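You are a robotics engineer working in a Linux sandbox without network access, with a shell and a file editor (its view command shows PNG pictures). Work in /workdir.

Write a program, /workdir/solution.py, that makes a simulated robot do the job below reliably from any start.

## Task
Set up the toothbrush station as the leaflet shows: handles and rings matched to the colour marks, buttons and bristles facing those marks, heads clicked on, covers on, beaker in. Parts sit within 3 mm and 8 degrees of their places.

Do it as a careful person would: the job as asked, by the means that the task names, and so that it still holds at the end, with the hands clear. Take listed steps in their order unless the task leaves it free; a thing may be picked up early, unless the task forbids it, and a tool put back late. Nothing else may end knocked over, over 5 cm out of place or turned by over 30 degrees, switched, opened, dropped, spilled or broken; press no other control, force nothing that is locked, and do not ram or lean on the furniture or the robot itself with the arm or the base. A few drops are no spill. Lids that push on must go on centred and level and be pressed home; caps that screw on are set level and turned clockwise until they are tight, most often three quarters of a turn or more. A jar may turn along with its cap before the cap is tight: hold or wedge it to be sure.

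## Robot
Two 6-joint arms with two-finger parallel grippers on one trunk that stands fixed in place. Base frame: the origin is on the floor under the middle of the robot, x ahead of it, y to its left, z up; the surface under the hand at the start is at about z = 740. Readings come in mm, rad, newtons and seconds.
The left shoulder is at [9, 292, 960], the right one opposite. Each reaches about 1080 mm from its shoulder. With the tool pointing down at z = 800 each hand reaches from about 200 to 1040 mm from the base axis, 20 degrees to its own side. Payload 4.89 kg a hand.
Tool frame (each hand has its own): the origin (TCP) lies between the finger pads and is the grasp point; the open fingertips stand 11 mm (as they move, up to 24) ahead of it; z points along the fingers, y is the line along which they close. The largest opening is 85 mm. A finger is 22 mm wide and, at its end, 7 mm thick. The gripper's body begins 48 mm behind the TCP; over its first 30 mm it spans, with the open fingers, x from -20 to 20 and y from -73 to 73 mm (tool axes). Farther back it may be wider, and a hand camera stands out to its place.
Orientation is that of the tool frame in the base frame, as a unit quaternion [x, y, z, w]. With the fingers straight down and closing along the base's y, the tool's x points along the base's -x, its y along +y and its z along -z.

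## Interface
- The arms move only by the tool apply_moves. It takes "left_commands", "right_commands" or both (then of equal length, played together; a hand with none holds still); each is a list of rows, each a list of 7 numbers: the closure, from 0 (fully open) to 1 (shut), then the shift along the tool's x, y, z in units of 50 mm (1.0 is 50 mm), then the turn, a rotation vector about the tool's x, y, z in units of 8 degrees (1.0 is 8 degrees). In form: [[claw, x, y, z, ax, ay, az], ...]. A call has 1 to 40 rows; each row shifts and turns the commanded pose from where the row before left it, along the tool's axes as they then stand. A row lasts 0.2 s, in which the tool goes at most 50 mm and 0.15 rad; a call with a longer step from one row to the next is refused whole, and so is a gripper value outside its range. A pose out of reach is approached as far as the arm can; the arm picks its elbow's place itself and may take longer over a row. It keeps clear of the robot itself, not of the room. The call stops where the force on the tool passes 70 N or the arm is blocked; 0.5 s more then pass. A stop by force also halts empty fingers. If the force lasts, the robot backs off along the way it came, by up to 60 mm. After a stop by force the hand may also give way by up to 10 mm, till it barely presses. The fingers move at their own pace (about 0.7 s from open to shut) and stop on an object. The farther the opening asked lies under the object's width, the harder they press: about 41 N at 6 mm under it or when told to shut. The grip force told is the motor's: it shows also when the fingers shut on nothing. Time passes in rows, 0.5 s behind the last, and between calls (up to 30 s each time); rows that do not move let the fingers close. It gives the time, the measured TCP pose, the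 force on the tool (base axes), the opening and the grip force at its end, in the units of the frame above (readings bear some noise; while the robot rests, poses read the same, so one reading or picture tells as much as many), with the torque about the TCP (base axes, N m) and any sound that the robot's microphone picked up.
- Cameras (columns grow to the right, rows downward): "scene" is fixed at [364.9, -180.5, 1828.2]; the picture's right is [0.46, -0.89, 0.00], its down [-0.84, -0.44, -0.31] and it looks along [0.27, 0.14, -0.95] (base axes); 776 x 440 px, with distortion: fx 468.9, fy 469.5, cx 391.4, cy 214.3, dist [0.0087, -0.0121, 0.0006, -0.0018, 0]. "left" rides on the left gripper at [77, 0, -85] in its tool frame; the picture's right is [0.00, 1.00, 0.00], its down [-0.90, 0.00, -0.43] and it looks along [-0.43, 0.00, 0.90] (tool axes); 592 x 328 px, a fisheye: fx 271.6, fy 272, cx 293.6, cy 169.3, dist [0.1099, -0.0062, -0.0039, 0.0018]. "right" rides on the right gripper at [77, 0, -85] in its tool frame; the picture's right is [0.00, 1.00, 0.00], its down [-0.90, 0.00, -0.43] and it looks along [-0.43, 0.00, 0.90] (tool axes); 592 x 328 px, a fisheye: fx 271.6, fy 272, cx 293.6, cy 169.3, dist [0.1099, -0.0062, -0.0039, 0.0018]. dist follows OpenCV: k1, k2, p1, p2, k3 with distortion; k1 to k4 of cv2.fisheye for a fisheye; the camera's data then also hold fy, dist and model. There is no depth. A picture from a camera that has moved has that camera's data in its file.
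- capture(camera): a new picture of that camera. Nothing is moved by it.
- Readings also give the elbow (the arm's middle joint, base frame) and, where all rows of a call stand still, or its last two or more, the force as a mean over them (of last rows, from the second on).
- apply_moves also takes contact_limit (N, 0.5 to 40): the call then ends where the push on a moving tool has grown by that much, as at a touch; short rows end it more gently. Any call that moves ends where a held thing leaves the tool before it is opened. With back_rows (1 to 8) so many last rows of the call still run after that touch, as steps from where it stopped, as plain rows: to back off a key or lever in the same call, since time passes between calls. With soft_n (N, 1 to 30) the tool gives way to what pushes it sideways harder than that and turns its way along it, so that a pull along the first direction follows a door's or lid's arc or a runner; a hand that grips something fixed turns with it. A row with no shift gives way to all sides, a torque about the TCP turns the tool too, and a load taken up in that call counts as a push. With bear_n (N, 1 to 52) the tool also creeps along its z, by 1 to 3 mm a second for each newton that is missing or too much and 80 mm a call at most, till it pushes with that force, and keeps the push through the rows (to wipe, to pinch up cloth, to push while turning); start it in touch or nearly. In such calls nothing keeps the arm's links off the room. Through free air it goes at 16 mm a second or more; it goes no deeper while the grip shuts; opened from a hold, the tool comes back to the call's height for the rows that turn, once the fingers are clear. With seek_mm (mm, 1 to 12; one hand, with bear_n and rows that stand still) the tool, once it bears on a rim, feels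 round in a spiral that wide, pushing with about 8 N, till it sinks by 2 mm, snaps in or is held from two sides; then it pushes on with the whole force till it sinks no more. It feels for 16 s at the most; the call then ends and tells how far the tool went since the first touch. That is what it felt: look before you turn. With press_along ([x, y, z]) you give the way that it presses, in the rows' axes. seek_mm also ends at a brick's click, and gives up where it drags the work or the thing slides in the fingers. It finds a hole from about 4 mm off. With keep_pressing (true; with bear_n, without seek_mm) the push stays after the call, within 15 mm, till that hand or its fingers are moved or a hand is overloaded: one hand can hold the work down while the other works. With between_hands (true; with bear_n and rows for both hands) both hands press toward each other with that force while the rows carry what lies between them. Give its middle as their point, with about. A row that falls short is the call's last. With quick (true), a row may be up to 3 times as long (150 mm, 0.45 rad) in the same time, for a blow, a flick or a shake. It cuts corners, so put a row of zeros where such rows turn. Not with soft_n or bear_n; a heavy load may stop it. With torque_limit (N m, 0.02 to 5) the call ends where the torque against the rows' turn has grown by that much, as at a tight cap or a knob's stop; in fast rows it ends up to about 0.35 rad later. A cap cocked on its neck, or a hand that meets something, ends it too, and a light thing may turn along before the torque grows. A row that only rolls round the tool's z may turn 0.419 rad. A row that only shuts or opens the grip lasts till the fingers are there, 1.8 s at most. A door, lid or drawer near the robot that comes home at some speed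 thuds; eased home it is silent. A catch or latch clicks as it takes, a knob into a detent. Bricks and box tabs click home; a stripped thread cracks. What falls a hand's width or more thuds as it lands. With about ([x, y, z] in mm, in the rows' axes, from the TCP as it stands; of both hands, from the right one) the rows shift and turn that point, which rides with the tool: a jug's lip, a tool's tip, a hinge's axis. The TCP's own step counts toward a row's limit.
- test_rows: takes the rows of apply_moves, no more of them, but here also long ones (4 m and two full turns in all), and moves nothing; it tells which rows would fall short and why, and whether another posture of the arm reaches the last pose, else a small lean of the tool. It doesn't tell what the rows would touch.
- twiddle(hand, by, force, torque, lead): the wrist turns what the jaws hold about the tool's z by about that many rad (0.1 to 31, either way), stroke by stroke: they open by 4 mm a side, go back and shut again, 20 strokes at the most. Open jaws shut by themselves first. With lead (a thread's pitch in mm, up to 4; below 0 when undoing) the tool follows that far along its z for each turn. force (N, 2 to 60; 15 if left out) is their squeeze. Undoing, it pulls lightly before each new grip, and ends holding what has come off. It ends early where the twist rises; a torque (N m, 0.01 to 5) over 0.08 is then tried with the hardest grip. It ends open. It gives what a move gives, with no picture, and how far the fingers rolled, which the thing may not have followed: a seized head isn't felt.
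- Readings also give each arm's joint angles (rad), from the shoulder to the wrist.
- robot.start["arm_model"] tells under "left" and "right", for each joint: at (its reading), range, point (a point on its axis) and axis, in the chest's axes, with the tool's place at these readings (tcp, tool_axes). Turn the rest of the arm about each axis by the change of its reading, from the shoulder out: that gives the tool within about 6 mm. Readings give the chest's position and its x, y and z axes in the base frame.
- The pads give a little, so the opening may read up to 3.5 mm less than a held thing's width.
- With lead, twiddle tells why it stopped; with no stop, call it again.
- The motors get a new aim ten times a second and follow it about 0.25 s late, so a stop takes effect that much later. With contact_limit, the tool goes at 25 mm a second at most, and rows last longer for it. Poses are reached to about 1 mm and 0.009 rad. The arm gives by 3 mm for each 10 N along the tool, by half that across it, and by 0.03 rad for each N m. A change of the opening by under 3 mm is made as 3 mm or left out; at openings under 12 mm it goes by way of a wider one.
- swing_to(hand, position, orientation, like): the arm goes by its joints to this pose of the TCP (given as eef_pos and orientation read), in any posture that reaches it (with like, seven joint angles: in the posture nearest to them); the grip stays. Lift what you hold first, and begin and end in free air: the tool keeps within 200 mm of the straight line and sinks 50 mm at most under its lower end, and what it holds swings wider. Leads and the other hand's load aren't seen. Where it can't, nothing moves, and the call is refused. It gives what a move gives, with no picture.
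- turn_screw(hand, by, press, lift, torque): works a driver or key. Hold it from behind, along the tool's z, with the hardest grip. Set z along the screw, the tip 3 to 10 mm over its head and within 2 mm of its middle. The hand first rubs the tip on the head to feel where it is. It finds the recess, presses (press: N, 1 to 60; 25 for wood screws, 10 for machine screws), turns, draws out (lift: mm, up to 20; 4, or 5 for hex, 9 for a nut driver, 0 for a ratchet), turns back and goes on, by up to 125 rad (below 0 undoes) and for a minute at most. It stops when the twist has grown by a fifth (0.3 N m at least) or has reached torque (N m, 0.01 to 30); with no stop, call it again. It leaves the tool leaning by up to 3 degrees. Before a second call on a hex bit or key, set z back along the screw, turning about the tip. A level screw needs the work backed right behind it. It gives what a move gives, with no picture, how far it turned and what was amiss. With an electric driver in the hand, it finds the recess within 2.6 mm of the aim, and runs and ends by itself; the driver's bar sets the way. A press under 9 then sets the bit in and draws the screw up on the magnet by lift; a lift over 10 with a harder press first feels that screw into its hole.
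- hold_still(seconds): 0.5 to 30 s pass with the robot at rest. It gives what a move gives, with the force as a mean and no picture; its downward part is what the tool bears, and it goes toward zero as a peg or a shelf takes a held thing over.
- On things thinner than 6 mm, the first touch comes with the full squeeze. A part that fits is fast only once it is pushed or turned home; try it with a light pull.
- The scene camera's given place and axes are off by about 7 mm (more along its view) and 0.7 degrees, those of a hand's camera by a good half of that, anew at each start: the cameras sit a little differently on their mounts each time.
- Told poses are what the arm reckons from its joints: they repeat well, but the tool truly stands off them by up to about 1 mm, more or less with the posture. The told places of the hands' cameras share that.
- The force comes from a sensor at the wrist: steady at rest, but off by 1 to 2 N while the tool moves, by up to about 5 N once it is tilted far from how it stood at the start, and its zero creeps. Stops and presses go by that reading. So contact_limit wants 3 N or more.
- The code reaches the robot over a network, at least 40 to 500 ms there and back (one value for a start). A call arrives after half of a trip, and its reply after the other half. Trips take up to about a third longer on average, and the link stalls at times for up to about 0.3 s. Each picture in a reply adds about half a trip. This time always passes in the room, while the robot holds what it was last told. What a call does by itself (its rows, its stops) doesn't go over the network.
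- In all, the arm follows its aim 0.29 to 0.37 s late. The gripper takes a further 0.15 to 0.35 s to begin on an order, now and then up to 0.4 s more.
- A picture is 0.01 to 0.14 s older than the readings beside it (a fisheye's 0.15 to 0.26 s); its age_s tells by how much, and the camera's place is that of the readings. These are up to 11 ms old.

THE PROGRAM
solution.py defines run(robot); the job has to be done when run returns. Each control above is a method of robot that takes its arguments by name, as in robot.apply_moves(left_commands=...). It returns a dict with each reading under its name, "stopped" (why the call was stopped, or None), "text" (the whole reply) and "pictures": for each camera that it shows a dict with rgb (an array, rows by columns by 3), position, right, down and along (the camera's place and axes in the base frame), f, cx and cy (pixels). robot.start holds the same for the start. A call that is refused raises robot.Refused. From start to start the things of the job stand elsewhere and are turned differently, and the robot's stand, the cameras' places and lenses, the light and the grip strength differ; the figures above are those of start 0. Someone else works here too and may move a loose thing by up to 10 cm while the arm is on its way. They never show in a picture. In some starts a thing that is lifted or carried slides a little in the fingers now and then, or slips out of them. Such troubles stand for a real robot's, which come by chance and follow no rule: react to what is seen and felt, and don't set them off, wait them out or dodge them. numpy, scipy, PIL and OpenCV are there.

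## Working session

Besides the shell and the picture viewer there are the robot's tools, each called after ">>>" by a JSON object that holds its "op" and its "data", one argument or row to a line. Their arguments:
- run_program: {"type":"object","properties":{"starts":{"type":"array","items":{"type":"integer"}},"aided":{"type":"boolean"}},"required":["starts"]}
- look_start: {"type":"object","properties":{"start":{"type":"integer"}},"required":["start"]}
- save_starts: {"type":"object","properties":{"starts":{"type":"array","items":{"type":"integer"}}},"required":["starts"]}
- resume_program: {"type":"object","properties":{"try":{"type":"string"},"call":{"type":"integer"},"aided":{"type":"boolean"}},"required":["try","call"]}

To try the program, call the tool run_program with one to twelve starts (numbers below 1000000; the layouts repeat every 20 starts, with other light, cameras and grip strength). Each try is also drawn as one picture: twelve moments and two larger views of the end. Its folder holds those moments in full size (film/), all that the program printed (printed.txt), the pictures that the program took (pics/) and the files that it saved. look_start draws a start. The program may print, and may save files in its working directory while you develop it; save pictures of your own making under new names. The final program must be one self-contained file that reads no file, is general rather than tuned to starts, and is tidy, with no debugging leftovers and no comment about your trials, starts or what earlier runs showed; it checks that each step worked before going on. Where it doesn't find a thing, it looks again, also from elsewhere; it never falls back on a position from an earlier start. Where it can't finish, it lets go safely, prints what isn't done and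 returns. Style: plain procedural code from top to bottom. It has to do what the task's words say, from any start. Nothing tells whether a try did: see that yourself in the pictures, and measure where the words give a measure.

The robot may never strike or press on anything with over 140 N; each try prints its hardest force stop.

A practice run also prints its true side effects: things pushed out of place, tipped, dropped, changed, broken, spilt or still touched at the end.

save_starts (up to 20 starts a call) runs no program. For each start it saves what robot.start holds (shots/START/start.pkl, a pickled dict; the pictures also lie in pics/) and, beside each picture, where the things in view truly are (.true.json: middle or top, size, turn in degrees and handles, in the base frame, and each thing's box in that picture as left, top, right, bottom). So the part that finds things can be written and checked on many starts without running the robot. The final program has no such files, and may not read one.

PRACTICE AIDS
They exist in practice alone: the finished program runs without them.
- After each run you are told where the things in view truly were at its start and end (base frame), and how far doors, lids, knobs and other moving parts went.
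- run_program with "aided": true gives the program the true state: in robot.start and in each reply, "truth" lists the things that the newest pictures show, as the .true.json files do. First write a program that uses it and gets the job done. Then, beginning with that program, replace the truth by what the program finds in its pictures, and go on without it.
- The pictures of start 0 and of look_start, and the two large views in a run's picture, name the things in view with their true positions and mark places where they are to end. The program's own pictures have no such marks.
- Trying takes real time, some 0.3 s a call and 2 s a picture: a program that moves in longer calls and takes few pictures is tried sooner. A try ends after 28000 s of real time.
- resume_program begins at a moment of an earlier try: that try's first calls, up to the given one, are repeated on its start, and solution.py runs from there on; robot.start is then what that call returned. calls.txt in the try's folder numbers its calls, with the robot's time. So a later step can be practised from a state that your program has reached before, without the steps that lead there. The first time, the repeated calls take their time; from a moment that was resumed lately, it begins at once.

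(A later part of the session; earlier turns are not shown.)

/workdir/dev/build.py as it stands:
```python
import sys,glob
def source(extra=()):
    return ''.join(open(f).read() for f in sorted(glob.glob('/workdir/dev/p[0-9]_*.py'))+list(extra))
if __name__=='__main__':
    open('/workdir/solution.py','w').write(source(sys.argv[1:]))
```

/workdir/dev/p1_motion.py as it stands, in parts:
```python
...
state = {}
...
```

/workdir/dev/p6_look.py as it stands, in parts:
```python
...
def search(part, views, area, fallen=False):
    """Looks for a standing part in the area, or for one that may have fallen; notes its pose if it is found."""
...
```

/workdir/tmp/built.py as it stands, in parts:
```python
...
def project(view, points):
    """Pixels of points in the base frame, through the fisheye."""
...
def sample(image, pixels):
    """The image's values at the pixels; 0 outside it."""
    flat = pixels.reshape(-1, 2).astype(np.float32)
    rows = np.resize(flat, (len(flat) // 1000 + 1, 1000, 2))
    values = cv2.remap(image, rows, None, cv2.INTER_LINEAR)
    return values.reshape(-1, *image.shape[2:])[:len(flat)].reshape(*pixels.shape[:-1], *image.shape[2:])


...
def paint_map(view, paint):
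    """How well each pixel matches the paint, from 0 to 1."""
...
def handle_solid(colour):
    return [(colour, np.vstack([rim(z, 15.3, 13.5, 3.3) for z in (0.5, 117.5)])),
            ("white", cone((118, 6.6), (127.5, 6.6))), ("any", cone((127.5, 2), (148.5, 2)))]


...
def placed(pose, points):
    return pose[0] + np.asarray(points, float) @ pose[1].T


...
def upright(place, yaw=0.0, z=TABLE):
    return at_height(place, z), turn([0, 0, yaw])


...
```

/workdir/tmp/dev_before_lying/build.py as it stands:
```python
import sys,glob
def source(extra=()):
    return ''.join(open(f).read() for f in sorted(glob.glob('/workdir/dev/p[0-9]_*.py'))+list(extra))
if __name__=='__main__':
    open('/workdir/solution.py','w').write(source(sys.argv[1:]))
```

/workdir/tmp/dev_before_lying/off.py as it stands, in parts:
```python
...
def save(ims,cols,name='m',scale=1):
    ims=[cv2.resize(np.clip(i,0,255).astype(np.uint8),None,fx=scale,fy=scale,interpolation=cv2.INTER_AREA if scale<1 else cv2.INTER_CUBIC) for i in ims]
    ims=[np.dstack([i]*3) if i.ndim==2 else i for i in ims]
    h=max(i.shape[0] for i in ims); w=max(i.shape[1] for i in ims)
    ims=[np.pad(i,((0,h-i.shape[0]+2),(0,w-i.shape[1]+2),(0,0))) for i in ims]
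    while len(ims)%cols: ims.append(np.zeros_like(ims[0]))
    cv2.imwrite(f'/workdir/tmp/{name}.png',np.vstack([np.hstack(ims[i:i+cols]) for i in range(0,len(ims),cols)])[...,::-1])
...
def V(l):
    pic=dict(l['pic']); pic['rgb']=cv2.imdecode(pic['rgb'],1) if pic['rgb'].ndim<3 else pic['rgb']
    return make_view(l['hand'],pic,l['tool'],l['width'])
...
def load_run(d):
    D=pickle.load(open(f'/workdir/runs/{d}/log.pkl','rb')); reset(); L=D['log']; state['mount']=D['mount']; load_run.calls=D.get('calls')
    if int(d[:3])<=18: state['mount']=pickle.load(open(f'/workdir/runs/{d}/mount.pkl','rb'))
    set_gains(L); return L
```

>>> {"op": "run_program", "data": {
  "starts": [45,46,47,48,42,1008],
  "aided": true
}}

```text
start 45: the program ran to its end; ended at 3048 s after 1182 calls; force stops 0; side effects: none; picture: runs/025_start45/film.png
truly, at the start (base frame, mm): charging base middle [492.0, 25.0, 757.0], turned 90.0 degrees; green brush handle middle [630.0, 137.0, 814.0], turned 20.0 degrees; green ring middle [768.0, 79.0, 744.0], turned -135.0 degrees; clear brush cover middle [795.0, -241.0, 782.0], turned 1.0 degrees; orange brush handle middle [812.0, 245.0, 814.0], turned 55.0 degrees; orange ring middle [541.0, 355.0, 744.0], turned -19.0 degrees; clear brush cover middle [522.0, -413.0, 782.0], turned -109.0 degrees; purple brush handle middle [698.0, 56.0, 814.0], turned 38.0 degrees; purple ring middle [536.0, 289.0, 744.0], turned 54.0 degrees; clear brush cover middle [475.0, -213.0, 782.0], turned 85.0 degrees; pink brush handle middle [742.0, 415.0, 814.0], turned -78.0 degrees; pink ring middle [583.0, -24.0, 744.0], turned -159.0 degrees; clear brush cover middle [335.0, -159.0, 782.0], turned 93.0 degrees; teal rinse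 beaker middle [782.0, -121.0, 781.0], turned -41.0 degrees; brush head middle [585.0, -186.0, 783.0], turned -74.0 degrees; brush head middle [576.0, -239.0, 783.0], turned -139.0 degrees
truly, at the end (base frame, mm): charging base middle [492.0, 25.0, 757.0], turned 90.0 degrees; green brush handle middle [493.0, -90.0, 828.0], turned 90.0 degrees; green ring middle [493.0, -90.0, 876.0], turned -17.0 degrees; clear brush cover middle [493.0, 20.0, 914.0], turned 91.0 degrees; orange brush handle middle [492.0, -35.0, 828.0], turned 88.0 degrees; orange ring middle [493.0, -34.0, 876.0], turned 60.0 degrees; clear brush cover middle [493.0, -34.0, 914.0], turned 6.0 degrees; purple brush handle middle [492.0, 20.0, 828.0], turned 89.0 degrees; purple ring middle [493.0, 20.0, 876.0], turned 147.0 degrees; clear brush cover middle [493.0, -90.0, 914.0], turned 174.0 degrees; pink brush handle middle [492.0, 75.0, 828.0], turned 90.0 degrees; pink ring middle [493.0, 75.0, 876.0], turned 101.0 degrees; clear brush cover middle [493.0, 75.0, 914.0], turned -177.0 degrees; teal rinse beaker middle [492.0, 136.0, 803.0], turned -45.0 degrees; brush head middle [493.0, 20.0, 916.0], turned 88.0 degrees; brush head middle [493.0, -90.0, 916.0], turned 90.0 degrees

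start 46: the program ran to its end; ended at 2670 s after 1230 calls; force stops 0; side effects: none; picture: runs/025_start46/film.png
truly, at the start (base frame, mm): charging base middle [606.0, -14.0, 757.0], turned -141.0 degrees; green brush handle middle [797.0, 37.0, 814.0], turned -119.0 degrees; green ring middle [889.0, 241.0, 744.0], turned 121.0 degrees; clear brush cover middle [865.0, 7.0, 782.0], turned 157.0 degrees; orange brush handle middle [834.0, 304.0, 814.0], turned -131.0 degrees; orange ring middle [920.0, 288.0, 744.0], turned -52.0 degrees; clear brush cover middle [795.0, -46.0, 782.0], turned 127.0 degrees; purple brush handle middle [704.0, 358.0, 814.0], turned -150.0 degrees; purple ring middle [602.0, 156.0, 744.0], turned 74.0 degrees; clear brush cover middle [617.0, -208.0, 782.0], turned 139.0 degrees; pink brush handle middle [802.0, 109.0, 814.0], turned 3.0 degrees; pink ring middle [895.0, 93.0, 744.0], turned 139.0 degrees; clear brush cover middle [946.0, -298.0, 782.0], turned 85.0 degrees; teal rinse beaker middle [912.0, -220.0, 781.0], turned -9.0 degrees; brush head middle [687.0, -244.0, 783.0], turned -62.0 degrees; brush head middle [690.0, -298.0, 783.0], turned -127.0 degrees
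truly, at the end (base frame, mm): charging base middle [606.0, -14.0, 757.0], turned -141.0 degrees; green brush handle middle [696.0, 57.0, 828.0], turned -142.0 degrees; green ring middle [697.0, 57.0, 876.0], turned -21.0 degrees; clear brush cover middle [610.0, -10.0, 914.0], turned -158.0 degrees; orange brush handle middle [653.0, 23.0, 828.0], turned -142.0 degrees; orange ring middle [652.0, 22.0, 876.0], turned 165.0 degrees; clear brush cover middle [697.0, 57.0, 914.0], turned 166.0 degrees; purple brush handle middle [610.0, -11.0, 828.0], turned -143.0 degrees; purple ring middle [610.0, -10.0, 876.0], turned -153.0 degrees; clear brush cover middle [567.0, -45.0, 914.0], turned -124.0 degrees; pink brush handle middle [567.0, -45.0, 828.0], turned -142.0 degrees; pink ring middle [567.0, -45.0, 876.0], turned -18.0 degrees; clear brush cover middle [652.0, 22.0, 914.0], turned 93.0 degrees; teal rinse beaker middle [1028.0, -250.0, 767.0], turned -89.0 degrees; brush head middle [609.0, -11.0, 916.0], turned -141.0 degrees; brush head middle [652.0, 23.0, 916.0], turned -141.0 degrees
Not done: 1 beaker(s) not in place.

start 47: the program ran to its end; ended at 2434 s after 1140 calls; force stops 0; side effects: none; picture: runs/025_start47/film.png
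truly, at the start (base frame, mm): charging base middle [721.0, 79.0, 757.0], turned -175.0 degrees; green brush handle middle [875.0, 462.0, 814.0], turned 60.0 degrees; green ring middle [547.0, 296.0, 744.0], turned 9.0 degrees; clear brush cover middle [839.0, -97.0, 782.0], turned 93.0 degrees; orange brush handle middle [913.0, 167.0, 814.0], turned -43.0 degrees; orange ring middle [912.0, 375.0, 744.0], turned 18.0 degrees; clear brush cover middle [675.0, -36.0, 782.0], turned -12.0 degrees; purple brush handle middle [653.0, 337.0, 814.0], turned -4.0 degrees; purple ring middle [649.0, 205.0, 744.0], turned 71.0 degrees; clear brush cover middle [913.0, 106.0, 782.0], turned 134.0 degrees; pink brush handle middle [613.0, 401.0, 814.0], turned 90.0 degrees; pink ring middle [874.0, 302.0, 744.0], turned -140.0 degrees; clear brush cover middle [833.0, -153.0, 782.0], turned 63.0 degrees; teal rinse beaker middle [932.0, -236.0, 781.0], turned -107.0 degrees; brush head middle [668.0, -118.0, 783.0], turned -60.0 degrees; brush head middle [673.0, -172.0, 783.0], turned -125.0 degrees
truly, at the end (base frame, mm): charging base middle [721.0, 79.0, 757.0], turned -175.0 degrees; green brush handle middle [835.0, 88.0, 828.0], turned -180.0 degrees; green ring middle [835.0, 88.0, 876.0], turned 11.0 degrees; clear brush cover middle [943.0, 38.0, 753.0], turned 74.0 degrees; orange brush handle middle [781.0, 84.0, 828.0], turned -174.0 degrees; orange ring middle [780.0, 84.0, 876.0], turned 27.0 degrees; clear brush cover middle [648.0, -48.0, 753.0], turned -139.0 degrees; purple brush handle middle [726.0, 80.0, 828.0], turned -174.0 degrees; purple ring middle [726.0, 80.0, 876.0], turned 150.0 degrees; clear brush cover middle [835.0, 88.0, 914.0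], turned 169.0 degrees; pink brush handle middle [671.0, 75.0, 828.0], turned -176.0 degrees; pink ring middle [671.0, 75.0, 876.0], turned -136.0 degrees; clear brush cover middle [780.0, 84.0, 914.0], turned 63.0 degrees; teal rinse beaker middle [932.0, -236.0, 781.0], turned -107.0 degrees; brush head middle [726.0, 80.0, 916.0], turned -174.0 degrees; brush head middle [671.0, 76.0, 916.0], turned -176.0 degrees
Not done: 2 cover(s) not in place.
Not done: 1 beaker(s) not in place.

start 48: the program ran to its end; ended at 2506 s after 1242 calls; force stops 0; side effects: none; picture: runs/025_start48/film.png
truly, at the start (base frame, mm): charging base middle [557.0, -14.0, 757.0], turned 123.0 degrees; green brush handle middle [529.0, 199.0, 814.0], turned 122.0 degrees; green ring middle [592.0, 227.0, 744.0], turned -22.0 degrees; clear brush cover middle [788.0, -84.0, 782.0], turned -27.0 degrees; orange brush handle middle [413.0, 327.0, 814.0], turned 26.0 degrees; orange ring middle [572.0, 339.0, 744.0], turned -88.0 degrees; clear brush cover middle [733.0, -76.0, 782.0], turned 83.0 degrees; purple brush handle middle [819.0, 79.0, 814.0], turned -46.0 degrees; purple ring middle [516.0, 376.0, 744.0], turned -64.0 degrees; clear brush cover middle [799.0, -316.0, 782.0], turned -107.0 degrees; pink brush handle middle [870.0, 318.0, 814.0], turned -134.0 degrees; pink ring middle [418.0, 217.0, 744.0], turned 1.0 degrees; clear brush cover middle [613.0, -476.0, 782.0], turned 75.0 degrees; teal rinse beaker middle [804.0, -201.0, 781.0], turned -19.0 degrees; brush head middle [688.0, -240.0, 783.0], turned -103.0 degrees; brush head middle [654.0, -283.0, 783.0], turned -168.0 degrees
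truly, at the end (base frame, mm): charging base middle [557.0, -14.0, 757.0], turned 123.0 degrees; green brush handle middle [619.0, -111.0, 828.0], turned 125.0 degrees; green ring middle [619.0, -111.0, 876.0], turned -80.0 degrees; clear brush cover middle [619.0, -111.0, 914.0], turned 95.0 degrees; orange brush handle middle [590.0, -65.0, 828.0], turned 126.0 degrees; orange ring middle [590.0, -64.0, 876.0], turned -146.0 degrees; clear brush cover middle [530.0, 29.0, 914.0], turned 55.0 degrees; purple brush handle middle [560.0, -18.0, 828.0], turned 124.0 degrees; purple ring middle [560.0, -18.0, 876.0], turned -125.0 degrees; clear brush cover middle [559.0, -18.0, 914.0], turned -116.0 degrees; pink brush handle middle [530.0, 28.0, 828.0], turned 122.0 degrees; pink ring middle [530.0, 29.0, 876.0], turned -43.0 degrees; clear brush cover middle [590.0, -64.0, 914.0], turned -162.0 degrees; teal rinse beaker middle [498.0, 79.0, 803.0], turned 6.0 degrees; brush head middle [561.0, -17.0, 916.0], turned 122.0 degrees; brush head middle [590.0, -64.0, 916.0], turned 123.0 degrees

start 42: the program ran to its end; ended at 2299 s after 1001 calls; force stops 0; side effects: none; picture: runs/025_start42/film.png
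truly, at the start (base frame, mm): charging base middle [638.0, 85.0, 757.0], turned -93.0 degrees; green brush handle middle [812.0, 173.0, 814.0], turned 68.0 degrees; green ring middle [437.0, 445.0, 744.0], turned 146.0 degrees; clear brush cover middle [673.0, -106.0, 782.0], turned -107.0 degrees; orange brush handle middle [813.0, 294.0, 814.0], turned 72.0 degrees; orange ring middle [730.0, 22.0, 744.0], turned 17.0 degrees; clear brush cover middle [730.0, -159.0, 782.0], turned 106.0 degrees; purple brush handle middle [539.0, 176.0, 814.0], turned -145.0 degrees; purple ring middle [500.0, 118.0, 744.0], turned 10.0 degrees; clear brush cover middle [791.0, -250.0, 782.0], turned -163.0 degrees; pink brush handle middle [744.0, 115.0, 814.0], turned 138.0 degrees; pink ring middle [747.0, 228.0, 744.0], turned -117.0 degrees; clear brush cover middle [527.0, -281.0, 782.0], turned 37.0 degrees; teal rinse beaker middle [495.0, -14.0, 781.0], turned 4.0 degrees; brush head middle [627.0, -197.0, 783.0], turned -58.0 degrees; brush head middle [634.0, -250.0, 783.0], turned -123.0 degrees
truly, at the end (base frame, mm): charging base middle [638.0, 85.0, 757.0], turned -93.0 degrees; green brush handle middle [645.0, 200.0, 828.0], turned -94.0 degrees; green ring middle [645.0, 201.0, 876.0], turned -72.0 degrees; clear brush cover middle [673.0, -34.0, 787.0], turned -46.0 degrees; orange brush handle middle [641.0, 145.0, 828.0], turned -94.0 degrees; orange ring middle [641.0, 146.0, 876.0], turned -109.0 degrees; clear brush cover middle [641.0, 146.0, 914.0], turned 12.0 degrees; purple brush handle middle [639.0, 91.0, 828.0], turned -94.0 degrees; purple ring middle [639.0, 90.0, 876.0], turned -83.0 degrees; clear brush cover middle [639.0, 90.0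, 914.0], turned 103.0 degrees; pink brush handle middle [635.0, 35.0, 828.0], turned -94.0 degrees; pink ring middle [636.0, 35.0, 876.0], turned 64.0 degrees; clear brush cover middle [645.0, 201.0, 914.0], turned -55.0 degrees; teal rinse beaker middle [495.0, -14.0, 781.0], turned 4.0 degrees; brush head middle [638.0, 91.0, 916.0], turned -92.0 degrees; brush head middle [645.0, 200.0, 916.0], turned -97.0 degrees
Not done: 1 cover(s) not in place.
Not done: 1 beaker(s) not in place.

start 1008: the program ran to its end; ended at 881 s after 406 calls; force stops 0; side effects: none; picture: runs/025_start1008/film.png
truly, at the start (base frame, mm): charging base middle [557.0, -14.0, 757.0], turned 123.0 degrees; green brush handle middle [529.0, 199.0, 814.0], turned 122.0 degrees; green ring middle [592.0, 227.0, 744.0], turned -22.0 degrees; clear brush cover middle [788.0, -84.0, 782.0], turned -27.0 degrees; orange brush handle middle [413.0, 327.0, 814.0], turned 26.0 degrees; orange ring middle [572.0, 339.0, 744.0], turned -88.0 degrees; clear brush cover middle [733.0, -76.0, 782.0], turned 83.0 degrees; purple brush handle middle [819.0, 79.0, 814.0], turned -46.0 degrees; purple ring middle [516.0, 376.0, 744.0], turned -64.0 degrees; clear brush cover middle [799.0, -316.0, 782.0], turned -107.0 degrees; pink brush handle middle [870.0, 318.0, 814.0], turned -134.0 degrees; pink ring middle [418.0, 217.0, 744.0], turned 1.0 degrees; clear brush cover middle [613.0, -476.0, 782.0], turned 75.0 degrees; teal rinse beaker middle [804.0, -201.0, 781.0], turned -19.0 degrees; brush head middle [688.0, -240.0, 783.0], turned -103.0 degrees; brush head middle [654.0, -283.0, 783.0], turned -168.0 degrees
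truly, at the end (base frame, mm): charging base middle [557.0, -14.0, 757.0], turned 123.0 degrees; green brush handle middle [462.0, 145.0, 753.0], turned 128.0 degrees; green ring middle [592.0, 227.0, 744.0], turned -22.0 degrees; clear brush cover middle [788.0, -84.0, 782.0], turned -27.0 degrees; orange brush handle middle [590.0, -65.0, 828.0], turned 125.0 degrees; orange ring middle [572.0, 339.0, 744.0], turned -88.0 degrees; clear brush cover middle [733.0, -76.0, 782.0], turned 83.0 degrees; purple brush handle middle [560.0, -18.0, 828.0], turned 123.0 degrees; purple ring middle [516.0, 376.0, 744.0], turned -64.0 degrees; clear brush cover middle [799.0, -316.0, 782.0], turned -107.0 degrees; pink brush handle middle [870.0, 318.0, 814.0], turned -134.0 degrees; pink ring middle [418.0, 217.0, 744.0], turned 1.0 degrees; clear brush cover middle [613.0, -476.0, 782.0], turned 75.0 degrees; teal rinse beaker middle [804.0, -201.0, 781.0], turned -19.0 degrees; brush head middle [688.0, -240.0, 783.0], turned -103.0 degrees; brush head middle [654.0, -283.0, 783.0], turned -168.0 degrees
Not done: 2 handle(s) not in place.
Not done: 4 ring(s) not in place.
Not done: 4 head(s) not in place.
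Not done: 4 cover(s) not in place.
Not done: 1 beaker(s) not in place.
```

```bash
cd /workdir
cat > tmp/brief.py <<'E'
# brief.py RUN : only the installs that are not plain successes
import sys,re
for r in sys.argv[1:]:
    txt=open(f'/workdir/runs/{r}/out.txt').read(); print('#####',r)
    for b in re.split(r'(?m)^(?=== |survey|end t|Traceback)',txt):
        if b.startswith('survey'): print(b.split('\n')[0][:150], 'MISSING' if 'None' in b else ''); continue
        if not b.strip() or ('-> True' in b and 'true_up' not in b and '!!' not in b): continue
        if 'DROP' in b: print(' '.join(re.search(r'DROP.*',b)[0].split())); continue
        o=[]
        for l in b.strip().split('\n'):
            l=' '.join(l.split()); l=re.sub(r'\[ ','[',l); l=re.sub(r'(\d\d\d)\.\d*',r'\1',l); l=re.sub(r' t \d+| home False| ag| slot \d|== install ','',l)
            if l.startswith(('goal','held')): continue
            o.append(l[:130])
        print(' | '.join(o))
E
python3 tmp/brief.py 025_start45 025_start48 025_start1008
```

```text
##### 025_start45
survey True mount {'left': array([-4. ,  0.2,  5.8, -0.5,  0.1, -0.2]), 'right': array([ 5.8, -1. , -5.5,  0.5, -0.1,  0.1])} 
DROP handle purple from [698.1 56.7 859.2] at [ 580.3 35.2 1065. ]
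== look_again #88 call 201 missing []
handle purple call 201 [650 64.9 756] left LYING | check #91 3 err[-0.2 0.2 0.9] truetilt90 0.63 button 1.0 | pick #95 [43.2 -0.2 62.6] w 26.80 39.60 err[0.2 1.1 0.6] truetilt90 [0, -45, 65] clear 17.76 | put_down #96 [692 96. 739] False tooltilt 45 | -> False
DROP ring purple from [536.8 289.3 766.9] at [536.8 289.3 931. ]
ring green call 350 [767 79.5 740 ] left | check #154 3 err[-0.3 0.5 0.5] 0.61 | pick #158 [-1.1 0. 26.8] w 22.50 22.80 err[-0.1 0.5 0.5] [0, 0, 0] clear 31.44 | !! call 366 bring_over [767 79.4 796] F [0.4 0.4 -0.8] w 17.50 stopped in row 4 (left hand): the held thing left the tool; the com | put_down #158 None None tooltilt 0 | -> False
== look_again #170 call 396 missing []
ring purple call 432 [504 313 751] left LYING | check #189 3 err[-0.4 0.5 0.7] truetilt90 0.52 | pick #193 [4.4 0. 15.9] w 20.80 17.70 err[0.4 0.5 1. ] truetilt90 [0, 0, 4] clear 38.19 | put_down #194 [473 309 750] True tooltilt 1 | -> False
ring purple call 452 [473 309 750] left LYING | check #197 3 err[-0.1 0.8 0.9] truetilt90 0.54 | pick #201 [-1.2 0. 21.4] w 20.80 17.80 err[0. -0.1 1.1] truetilt90 [0, -48, 4] clear 20.70 | !! call 474 put_down [452 305 908] F [-1.5 0.5 0. ] w 33.20 thud | put_down #202 [468 303 739] False tooltilt 44 | -> False
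ring purple call 475 [468 303 739] left | check #205 3 err[0. 0. 1.] truetilt90 0.53 | pick #209 [-4.3 -0. 15.2] w 20.80 18.00 err[0.3 -0.2 1. ] truetilt90 [180, 0, 4] clear 38.47 | put_down #210 [479 307 750] True tooltilt 2 | -> False
ring purple call 496 [479 307 750] left LYING | check #213 3 err[0.2 0.7 0.6] truetilt90 0.51 | pick #217 [-1.6 0. 22.2] w 20.80 17.90 err[-0.8 -0.8 2.8] truetilt90 [0, -49, 4] clear 20.07 | !! call 517 put_down [450 296 879] F [-2. 0.9 0.3] w 33.20 thud | put_down #218 [468 295 739] False tooltilt 44 | -> False
DROP head from [ 577.1 -240.1 779.5] at [ 577.1 -240.1 905.3]
DROP head from [ 568.3 -294.6 780.3] at [ 568.3 -294.6 1033.2]
== look_again #292 call 694 missing []
head call 694 [632 -258 748] right LYING | check #295 3 err[0.2 -0.8 1.8] truetilt89 0.81 | pick #299 [5.3 -0. 35.6] w 13.50 47.00 err[0.1 0.4 1.3] truetilt89 [0, -44, 19] clear 8.07 | put_down #300 [731 -247 739] False tooltilt 45 | -> False
head call 753 [616 -357 748] right LYING | check #319 3 0.80 | pick #323 [5.6 0.2 35.2] w 12.80 46.60 [0, -45, 19] clear 4.19 | put_down #324 [708 -348 739] False tooltilt 46 | -> False
DROP cover from [ 522.6 -412.4 814.8] at [ 522.6 -412.4 970.6]
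== look_again #418 call 1007 missing []
cover call 1007 [536 -412 755] right LYING | check #421 3 err[-0.5 -0.2 1.7] truetilt90 0.53 | pick #425 [34. -0.1 57.1] w 26.50 21.80 err[-0.2 -0.5 0.8] truetilt90 [0, -46, 55] clear 23.87 | put_down #426 [692 -420 740] False tooltilt 43 | -> False
DROP beaker from [ 782.6 -121.4 815.7] at [ 737.8 -82.1 1065. ]
== look_again #464 call 1121 missing []
beaker call 1121 [794 -204 766] right LYING | check #467 3 err[-0.2 -0.2 1.1] truetilt87 0.64 | pick #471 [40.6 -0. 52.4] w 56.50 17.80 err[0.6 -1.3 0.9] truetilt87 [0, -42, 60] clear -2.91 | put_down #472 [756 -268 739] False tooltilt 46 | -> False
end calls 1182 real 3041 cpu 364
##### 025_start48
survey True mount {'left': array([ 3.5,  1.2, -3.6,  0.3,  0. ,  0.2]), 'right': array([ 2. , -1. ,  0.6, -0.1,  0.3, -0.6])} 
DROP handle pink from [870.4 316.1 859.8] at [ 821.7 275. 1065. ]
== look_again #88 call 201 missing []
handle pink call 201 [929 370 759 ] left LYING | check #91 3 err[-0.1 -0.8 0.9] truetilt90 0.71 button -0.9 | pick #95 [64.2 -0.1 -8.6] w 26.80 44.00 err[-0.3 -0.2 1.4] truetilt90 [0, 20, 65] clear 36.71 | put_down #96 [719 31.5 755] True tooltilt 21 | -> False
handle pink call 221 [719 31.5 755] left LYING | check #99 3 err[-0.2 -1.5 1.6] truetilt90 0.71 button -1.2 | pick #103 [42.2 -0.3 62.4] w 26.80 43.90 err[0.9 0.2 1.1] truetilt90 [0, -45, 65] clear 26.20 | put_down #104 [756 96.1 739] False tooltilt 44 | -> False
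DROP ring pink from [418.9 215.7 766.4] at [418.9 215.7 930.7]
== look_again #187 call 432 missing []
DROP head from [ 687.8 -241. 780. ] at [ 687.8 -241. 1001.2]
DROP head from [ 653.1 -283.2 779.4] at [ 591.4 -127.6 1065. ]
== look_again #261 call 609 missing []
head call 609 [603 -186 749] right LYING | check #264 3 err[-1.7 -0.6 2. ] truetilt95 0.69 | pick #268 [6.7 0.2 34.5] w 13.70 44.20 err[-0.3 -0.3 1. ] truetilt95 [0, -48, 19] clear 7.51 | put_down #269 [500 -231 739] False tooltilt 51 | -> False
head call 669 [686 -268 757] right LYING | check #288 3 err[0.6 -0.6 0.8] truetilt95 0.73 | pick #292 [6.9 -0.3 35.4] w 12.80 44.70 err[-0. -0.5 0.9] truetilt95 [0, -50, 19] clear 4.96 | !! call 685 put_down [483 -236 970] F [1.8 -0.9 0.3] w 0.00 stopped in row 34 (right hand): the held thing left the tool; the comm | put_down #292 None None tooltilt 45 | -> False
== look_again #304 call 713 missing []
head call 713 [418 -328 749] right LYING | check #307 3 err[-0. -0.8 0.4] truetilt90 0.76 | pick #311 [6.1 0. 35.4] w 13.70 45.10 err[0.2 0.2 0.5] truetilt90 [0, -45, 19] clear 23.60 | !! call 730 put_down [419 -296 966] F [1.8 -1. 1.1] w 0.00 stopped in row 29 (right hand): the held thing left the tool; the comma | put_down #311 None None tooltilt 45 | -> False
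== look_again #323 call 758 missing []
head call 758 [638 -218 749] right LYING | check #326 3 err[0. -0.3 0.8] truetilt90 0.76 | pick #330 [5.7 0. 35.3] w 13.10 44.80 err[-0.6 -0.5 1.7] truetilt90 [0, -45, 19] clear 4.07 | put_down #331 [500 -240 739] False tooltilt 45 | -> False
DROP cover from [ 800.4 -316.3 815.3] at [ 736.8 -235.3 1065. ]
== look_again #435 call 1053 missing []
cover call 1053 [763 -205 755] left LYING | check #438 3 err[0.1 -1.3 0.3] truetilt90 0.53 | pick #442 [31.3 0. 62.4] w 26.50 25.70 err[0.3 -1.3 -2. ] truetilt90 [0, -53, 55] clear 6.68 | put_down #443 [756 -20. 740] False tooltilt 39 | -> False
DROP beaker from [ 805.6 -201.6 814.8] at [ 805.6 -201.6 1002.1]
== look_again #479 call 1161 missing []
beaker call 1161 [801 -253 766] right LYING | check #482 3 err[-0.5 -0.9 0.6] truetilt87 0.62 | pick #486 [59.7 -0.1 9.1] w 56.30 17.50 err[-0.7 -0.5 0.5] truetilt88 [0, 0, 60] clear 17.81 | put_down #487 [745 -431 769] True tooltilt 2 | -> False
beaker call 1182 [745 -431 769] right LYING | check #490 3 err[0.1 -0.2 0.8] truetilt87 0.59 | pick #494 [39.4 0.2 53.2] w 56.30 17.10 err[0.1 0.7 0.5] truetilt87 [0, -42, 60] clear 38.37 | put_down #495 [756 -391 739] False tooltilt 45 | -> False
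end calls 1242 real 2845 cpu 417
##### 025_start1008
survey True mount {'left': array([ 1.2,  2.8,  1.8, -0.1,  0.2, -0. ]), 'right': array([ 0.6, -0.5, -6. , -0.2,  0.1,  0. ])} 
handle pink call 47.20 [869 317 740 ] left | check #25 4 err[-0.3 -0.3 0.5] yaw-1 0.43 button 0.6 | pick #26 None w 37.60 0.10 None [180, 180, 0] clear 49.00 | -> False
DROP handle green from [529. 199.9 859.4] at [ 529. 199.9 1006.5]
handle pink call 151 [869 317 740 ] left | check #68 3 err[-0.5 -0.1 0.5] yaw+2 0.49 button 0.8 | pick #69 None w 38.40 0.20 None [180, 180, 0] clear 31.05 | -> False
handle pink call 160 [869 317 740 ] left | check #73 4 err[-0.7 -0.4 0.5] yaw+2 0.38 button 0.6 | pick #74 None w 38.40 0.00 None [180, 180, 0] clear 31.05 | -> False
handle pink call 172 [869 317 740 ] left | check #80 6 err[-0.4 -0.2 0.5] yaw-2 0.39 button 0.7 | pick #81 None w 37.60 0.10 None [180, 180, 0] clear 31.05 | -> False
handle pink call 188 [869 317 740 ] left | check #85 4 err[-0.6 -0.2 0.5] yaw-0 0.37 button 0.6 | pick #86 None w 38.00 0.10 None [180, 180, 0] clear 31.05 | -> False
handle pink call 200 [869 317 740 ] left | check #90 4 err[-0.3 -0.3 0.5] yaw+2 0.37 button 0.7 | pick #91 None w 38.00 0.20 None [180, 180, 0] clear 31.05 | -> False
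handle pink call 212 [869 317 740 ] left | check #97 6 err[-0.3 -0. 0.5] yaw-2 0.39 button 0.8 | pick #98 None w 38.00 0.00 None [180, 180, 0] clear 31.05 | -> False
handle pink call 228 [869 318 740 ] left | check #101 3 err[-0.5 -0.2 0.5] yaw+1 0.42 button 0.6 | pick #102 None w 38.40 0.00 None [180, 180, 0] clear 31.05 | -> False
handle pink call 238 [869 317 740 ] left | check #106 4 err[-0.5 -0.1 0.5] yaw+0 0.39 button 0.7 | pick #107 None w 38.00 0.10 None [180, 180, 0] clear 31.05 | -> False
handle pink call 250 [869 317 740 ] left | check #113 6 err[-0.4 -0.2 0.5] yaw-1 0.41 button 0.7 | pick #114 None w 38.00 0.00 None [180, 180, 0] clear 31.05 | -> False
handle pink call 266 [869 317 740 ] left | check #118 4 err[-0.7 -0.4 0.5] yaw+1 0.39 button 0.7 | pick #119 None w 37.60 0.10 None [180, 180, 0] clear 31.05 | -> False
handle pink call 278 [869 317 740 ] left | check #125 6 err[-0.5 -0.2 0.5] yaw+2 0.36 button 0.8 | pick #126 None w 38.40 0.00 None [180, 180, 0] clear 31.05 | -> False
handle pink call 294 [869 317 740 ] left | check #130 4 err[-0.3 -0.2 0.5] yaw-1 0.43 button 0.6 | pick #131 None w 38.00 0.10 None [180, 180, 0] clear 31.05 | -> False
handle pink call 306 [869 317 740 ] left | check #134 3 err[-0.3 -0.3 0.5] yaw+1 0.48 button 0.9 | pick #135 None w 37.60 0.00 None [180, 180, 0] clear 31.05 | -> False
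handle pink call 316 [869 317 740 ] left | check #139 4 err[-0.5 -0.5 0.5] yaw-0 0.34 button 0.6 | pick #140 None w 38.00 0.20 None [180, 180, 0] clear 31.05 | -> False
handle pink call 328 [869 317 740 ] left | check #146 6 err[-0.5 -0.1 0.5] yaw-0 0.39 button 0.7 | pick #147 None w 38.40 0.10 None [180, 180, 0] clear 31.05 | -> False
handle pink call 344 [869 317 740 ] left | check #150 3 err[-0.5 -0.3 0.5] yaw+2 0.47 button 0.6 | pick #151 None w 38.40 0.20 None [180, 180, 0] clear 31.05 | -> False
handle pink call 354 [869 317 740 ] left | check #155 4 err[-0.6 -0.4 0.5] yaw+0 0.35 button 0.5 | pick #156 None w 38.00 0.00 None [180, 180, 0] clear 31.05 | -> False
handle pink call 366 [869 317 740 ] left | check #162 6 err[-0.4 -0.3 0.5] yaw-2 0.34 button 0.8 | pick #163 None w 37.60 0.10 None [180, 180, 0] clear 31.05 | -> False
handle pink call 382 [869 317 740 ] left | check #166 3 err[-0.2 -0.3 0.5] yaw+1 0.42 button 0.6 | pick #167 None w 38.00 0.00 None [180, 180, 0] clear 31.05 | -> False
handle pink call 392 [869 317 740 ] left | check #171 4 err[-0.4 -0.5 0.5] yaw+2 0.40 button 0.6 | pick #172 None w 37.60 0.10 None [180, 180, 0] clear 31.05 | -> False
end calls 406 real 957 cpu 138
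```

```bash
cd /workdir && python3 tmp/brief.py 025_start46 025_start47 025_start42 | sed -E 's/ err\[[^]]*\]//g; s/ truetilt[0-9]+//g; s/ \| -> False//; s/stopped in row/stop row/' | cut -c1-250 | awk 'NR<95'
```

```text
##### 025_start46
survey True mount {'left': array([ 1.2, -2.7,  7.5, -0.3,  0.1, -0. ]), 'right': array([-1.5,  5.1, -2.2, -0.4,  0.3, -0.1])} 
DROP handle orange from [834.5 304.2 858.3] at [ 798.3 248.1 1065. ]
== look_again #90 call 209 missing []
handle orange call 209 [884 346 758] left LYING | check #93 3 0.67 button -0.9 | pick #97 [64.3 0. -8.2] w 26.70 40.10 [0, 20, 65] clear 26.65 | put_down #98 [712 528 755] True tooltilt 20
handle orange call 230 [712 528 755] left LYING | check #101 3 0.74 button -0.9 | pick #105 [42.6 -0.2 62.8] w 27.30 34.60 [0, -45, 65] clear 25.08 | put_down #106 [660 475 739] False tooltilt 45
DROP ring purple from [603.9 156. 766.6] at [603.9 156. 930.8]
== look_again #189 call 442 missing []
DROP head from [ 687. -242.5 779.7] at [ 687. -242.5 1001.2]
DROP head from [ 693.3 -352.9 779.5] at [ 694. -181.9 1065. ]
== look_again #263 call 618 missing []
head call 618 [759 -258 748] right LYING | check #266 3 0.78 | pick #270 [6.2 0.2 35.6] w 12.80 40.90 [0, -44, 19] clear 25.14 | put_down #271 [544 -320 739] False tooltilt 46
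head call 678 [731 -204 751 ] right LYING | check #290 3 0.79 | pick #294 [18.6 -0.1 19.2] w 12.80 40.90 [0, 0, 19] clear 21.30 | put_down #295 [756 -76.6 746] True tooltilt 3
head call 698 [756 -76.6 746] right LYING | check #298 3 0.77 | pick #302 [6.4 0.1 35.3] w 12.80 41.00 [0, -48, 19] clear 23.30 | put_down #303 [756 -108 739] False tooltilt 47
DROP cover from [ 617. -208.1 814.3] at [ 633.4 -152.2 1065. ]
cover call 873 [865 7.3 740 ] right | check #367 3 0.58 | pick #371 [25.6 -0.1 70.4] w 26.10 23.40 [30, 180, 20] clear 26.54 | lowered #375 True 55.20 pecks 1 | lowered #387 False 12.50 pecks 12 | placed #392 [-1.2 2.7 13.2] twist -0.0
== look_again #424 call 1035 missing []
cover call 1035 [859 -166 754] left LYING | check #427 3 0.52 | pick #431 [34.6 0.1 54.3] w 25.50 22.40 [0, -44, 55] clear 24.11 | put_down #432 [756 -108 740] False tooltilt 45
DROP beaker from [ 912.2 -218.8 814.7] at [ 912.2 -218.8 1002.1]
== look_again #470 call 1151 missing []
== look_again #482 call 1177 missing []
== look_again #494 call 1203 missing []
== look_again #506 call 1229 missing []
end calls 1230 real 3090 cpu 373
##### 025_start47
survey True mount {'left': array([ 4.9,  3.4, -3.5,  0.4,  0.3,  0.1]), 'right': array([-2.6, -0.8, -1.5, -0.4, -0.5, -0.1])} 
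DROP handle pink from [612.7 400.8 858.5] at [ 617.2 375.7 1065. ]
== look_again #88 call 202 missing []
handle pink call 202 [560 470 752] left LYING | check #91 3 0.59 button -0.8 | pick #95 [-64.5 -0.7 -10.3] w 30.80 40.10 [180, -20, 65] clear 34.12 | put_down #96 [496 542 754] True tooltilt 21
handle pink call 222 [496 542 754] left LYING | check #99 3 0.67 button -0.9 | pick #103 [44.6 -0.5 60.4] w 30.80 48.60 [0, -45, 65] clear 22.78 | put_down #104 [496 464 739] False tooltilt 45
DROP ring purple from [650.2 204.9 766.9] at [ 653.4 199.7 1065. ]
== look_again #188 call 437 missing []
DROP head from [ 668.2 -118.4 780. ] at [ 690.5 -90.7 1065. ]
DROP head from [ 673.1 -173.7 779.4] at [ 727.1 -85.9 1065. ]
== look_again #262 call 613 missing []
head call 613 [736 -107 745] right LYING | check #265 3 0.79 | pick #269 [19.5 -0.1 20.9] w 13.60 49.80 [0, 0, 19] clear 37.05 | put_down #270 [484 -104 748] True tooltilt 1
head call 634 [484 -104 748] right LYING | check #273 3 0.72 | pick #277 [6.1 0.2 34.2] w 13.60 49.60 [0, -43, 19] clear 25.19 | put_down #278 [511 -104 739] False tooltilt 46
head call 655 [511 -104 739] left | check #281 3 yaw-5 0.48 | pick #285 [-0.2 0.1 31.2] w 12.80 50.00 yaw+0 [22, 22, 0] clear 23.53 | lowered #289 True 14.90 pecks 1 | press 28 False F 27.90 z 917 | press 35 True F 36.40 z 912 | placed #294 [-1.2 -0.
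head call 695 [799 36.4 748] right LYING | check #297 3 0.71 | pick #301 [3.1 0. 38.6] w 12.80 49.90 [0, -53, 19] clear -0.80 | put_down #302 [648 240 739] False tooltilt 34
head call 717 [726 79.5 881] left | check #305 3 yaw+4 0.64 | pick #309 [0.7 -0.3 32.3] w 12.80 49.90 yaw-3 [22, 22, 0] clear 22.06 | true_up | placed #314 [-0.4 0.3 0.1] twist 1.2 yaw+0 | -> True home True
DROP cover from [676. -36.8 816.4] at [ 695.9 -21.1 1065. ]
cover call 886 [984 26.2 752] left LYING | check #374 3 0.49 | pick #376 None w 36.80 0.10 None [180, 20, 70] clear -52.43
cover call 898 [984 26. 753] left LYING | check #379 3 0.56 | pick #381 None w 36.80 0.00 None [180, 20, 70] clear -51.26
cover call 910 [983 26.3 753] left LYING | check #384 3 0.50 | pick #386 None w 37.20 0.10 None [180, 20, 70] clear -51.53
cover call 922 [983 26.1 753] left LYING | check #389 3 0.48 | pick #391 None w 37.60 0.00 None [0, 20, 15] clear -52.47
cover call 934 [902 49.9 754 ] left LYING | check #394 3 0.55 | pick #396 None w 37.20 0.10 None [180, 20, 70] clear -52.90
cover call 946 [984 26.1 753] left LYING | check #399 3 0.49 | pick #401 None w 37.20 0.10 None [0, 20, 15] clear -52.53
cover call 958 [903 49.9 753] left LYING | check #404 3 0.49 | pick #406 None w 36.80 0.10 None [180, 20, 70] clear -51.43
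cover call 970 [983 26.3 753] left LYING | check #409 3 0.56 | pick #411 None w 37.20 0.10 None [180, 20, 70] clear -51.01
cover call 982 [983 26. 753] left LYING | check #414 3 0.50 | pick #416 None w 37.20 0.10 None [0, 20, 15] clear -52.73
cover call 994 [903 49.6 753] left LYING | check #419 3 0.49 | pick #421 None w 37.20 0.10 None [0, 20, 15] clear -53.40
cover call 1006 [903 49.7 753] left LYING | check #424 3 0.55 | pick #426 None w 37.60 0.00 None [180, 20, 70] clear -52.02
cover call 1018 [984 26.1 753] left LYING | check #429 3 0.51 | pick #431 None w 37.20 0.00 None [180, 20, 70] clear -51.90
cover call 1030 [983 26.1 753] left LYING | check #434 3 0.48 | pick #436 None w 37.20 0.00 None [0, 20, 15] clear -52.73
cover call 1042 [903 50. 753] left LYING | check #439 3 0.55 | pick #441 None w 37.20 0.00 None [180, 20, 70] clear -51.91
cover call 1054 [983 26.1 753] left LYING | check #444 3 0.49 | pick #446 None w 37.20 0.00 None [0, 20, 15] clear -52.37
cover call 1066 [903 49.9 753] left LYING | check #449 3 0.47 | pick #451 None w 36.80 0.00 None [0, 20, 15] clear -52.60
cover call 1078 [902 50. 753] left LYING | check #454 3 0.56 | pick #456 None w 37.20 0.00 None [180, 20, 70] clear -51.68
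cover call 1090 [983 26.1 753] left LYING | check #459 3 0.50 | pick #461 None w 37.60 0.10 None [180, 20, 70] clear -51.65
cover call 1102 [983 26.1 753 ] left LYING | check #464 3 0.48 | pick #466 None w 37.20 0.10 None [180, 20, 70] clear -51.72
cover call 1114 [983 26.1 753] left LYING | check #469 3 0.55 | pick #471 None w 36.40 0.00 None [180, 20, 70] clear -51.85
cover call 1126 [984 26. 753] left LYING | check #474 3 0.50 | pick #476 None w 37.20 0.10 None [180, 20, 70] clear -51.84
end calls 1140 real 2890 cpu 385
##### 025_start42
survey True mount {'left': array([ 2.6,  3.5,  7.6,  0.3,  0.3, -0.7]), 'right': array([-3.3, -3.8,  6.7, -0. , -0.1,  0.1])} 
DROP handle green from [812.2 172.8 858.3] at [ 774.2 179. 1065. ]
== look_again #88 call 201 missing []
DROP ring green from [437.1 445.4 767.5] at [ 469.1 407.8 1065. ]
== look_again #171 call 390 missing []
ring green call 390 [535 378 752] left LYING | check #174 3 0.61 | pick #178 [-1.6 0. 21.6] w 20.70 16.80 [0, -45, 4] clear 22.75 | put_down #179 [524 364 739] False tooltilt 44
DROP head from [ 627.3 -196.6 779.8] at [ 627.3 -196.6 1001.2]
DROP head from [ 648. -360. 781.2] at [ 647.8 -325. 1065. ]
== look_again #253 call 585 missing []
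head call 585 [565 -202 749] right LYING | check #256 3 0.71 | pick #260 [19.5 -0.2 19.4] w 12.70 42.60 [0, 0, 19] clear 25.77 | put_down #261 [440 -160 748] True tooltilt 1
head call 606 [666 -320 758] right LYING | check #264 3 0.78 | pick #268 [13.2 0. 24.8] w 12.70 43.30 [0, -20, 19] clear 6.02 | put_down #269 [473 -425 746] True tooltilt 9
head call 627 [440 -160 748] right LYING | check #272 3 0.78 | pick #276 [6. 0.1 35.2] w 12.70 43.00 [0, -48, 19] clear 22.39 | put_down #277 [472 -160 739] False tooltilt 44
head call 686 [473 -425 746] right LYING | check #296 3 0.77 | pick #300 [5.8 -0.1 35.3] w 13.70 42.90 [0, -49, 19] clear 22.35 | put_down #301 [504 -416 739] False tooltilt 45
DROP cover from [ 673.2 -106.4 815.4] at [ 671. -82.8 1065. ]
== look_again #390 call 922 missing ['cover']
== look_again #402 call 948 missing ['cover']
== look_again #414 call 974 missing ['cover']
== look_again #426 call 1000 missing ['cover']
end calls 1001 real 2593 cpu 367
```

```bash
cd /workdir && cat > tmp/f2.py <<'E'
exec(open('/workdir/dev/off.py').read())
L=load_run('025_start1008'); print(state['gains'])
ims=[]
for i in (3,9,23,25,26,69):
    v=V(L[i]); ims.append(v['rgb'])
v=V(L[26]); S=handle_solid('pink'); p=upright((869.7,318),-134)
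ims+= [paint_map(v,'pink')*255, paint_map(V(L[25]),'pink')*255, paint_map(V(L[9]),'table')*255]
px=project(v,placed(p,[[9,9,117],[-9,-9,117]])); print(sample(v['rgb'],px))
save(ims,3,scale=.85)
E
python3 tmp/f2.py
```

```text
{'left': array([0.96, 1.  , 1.02]), 'right': array([0.94, 1.  , 1.01])}
[[254.48 254.74 255.  ]
 [253.9  254.72 254.  ]]
```

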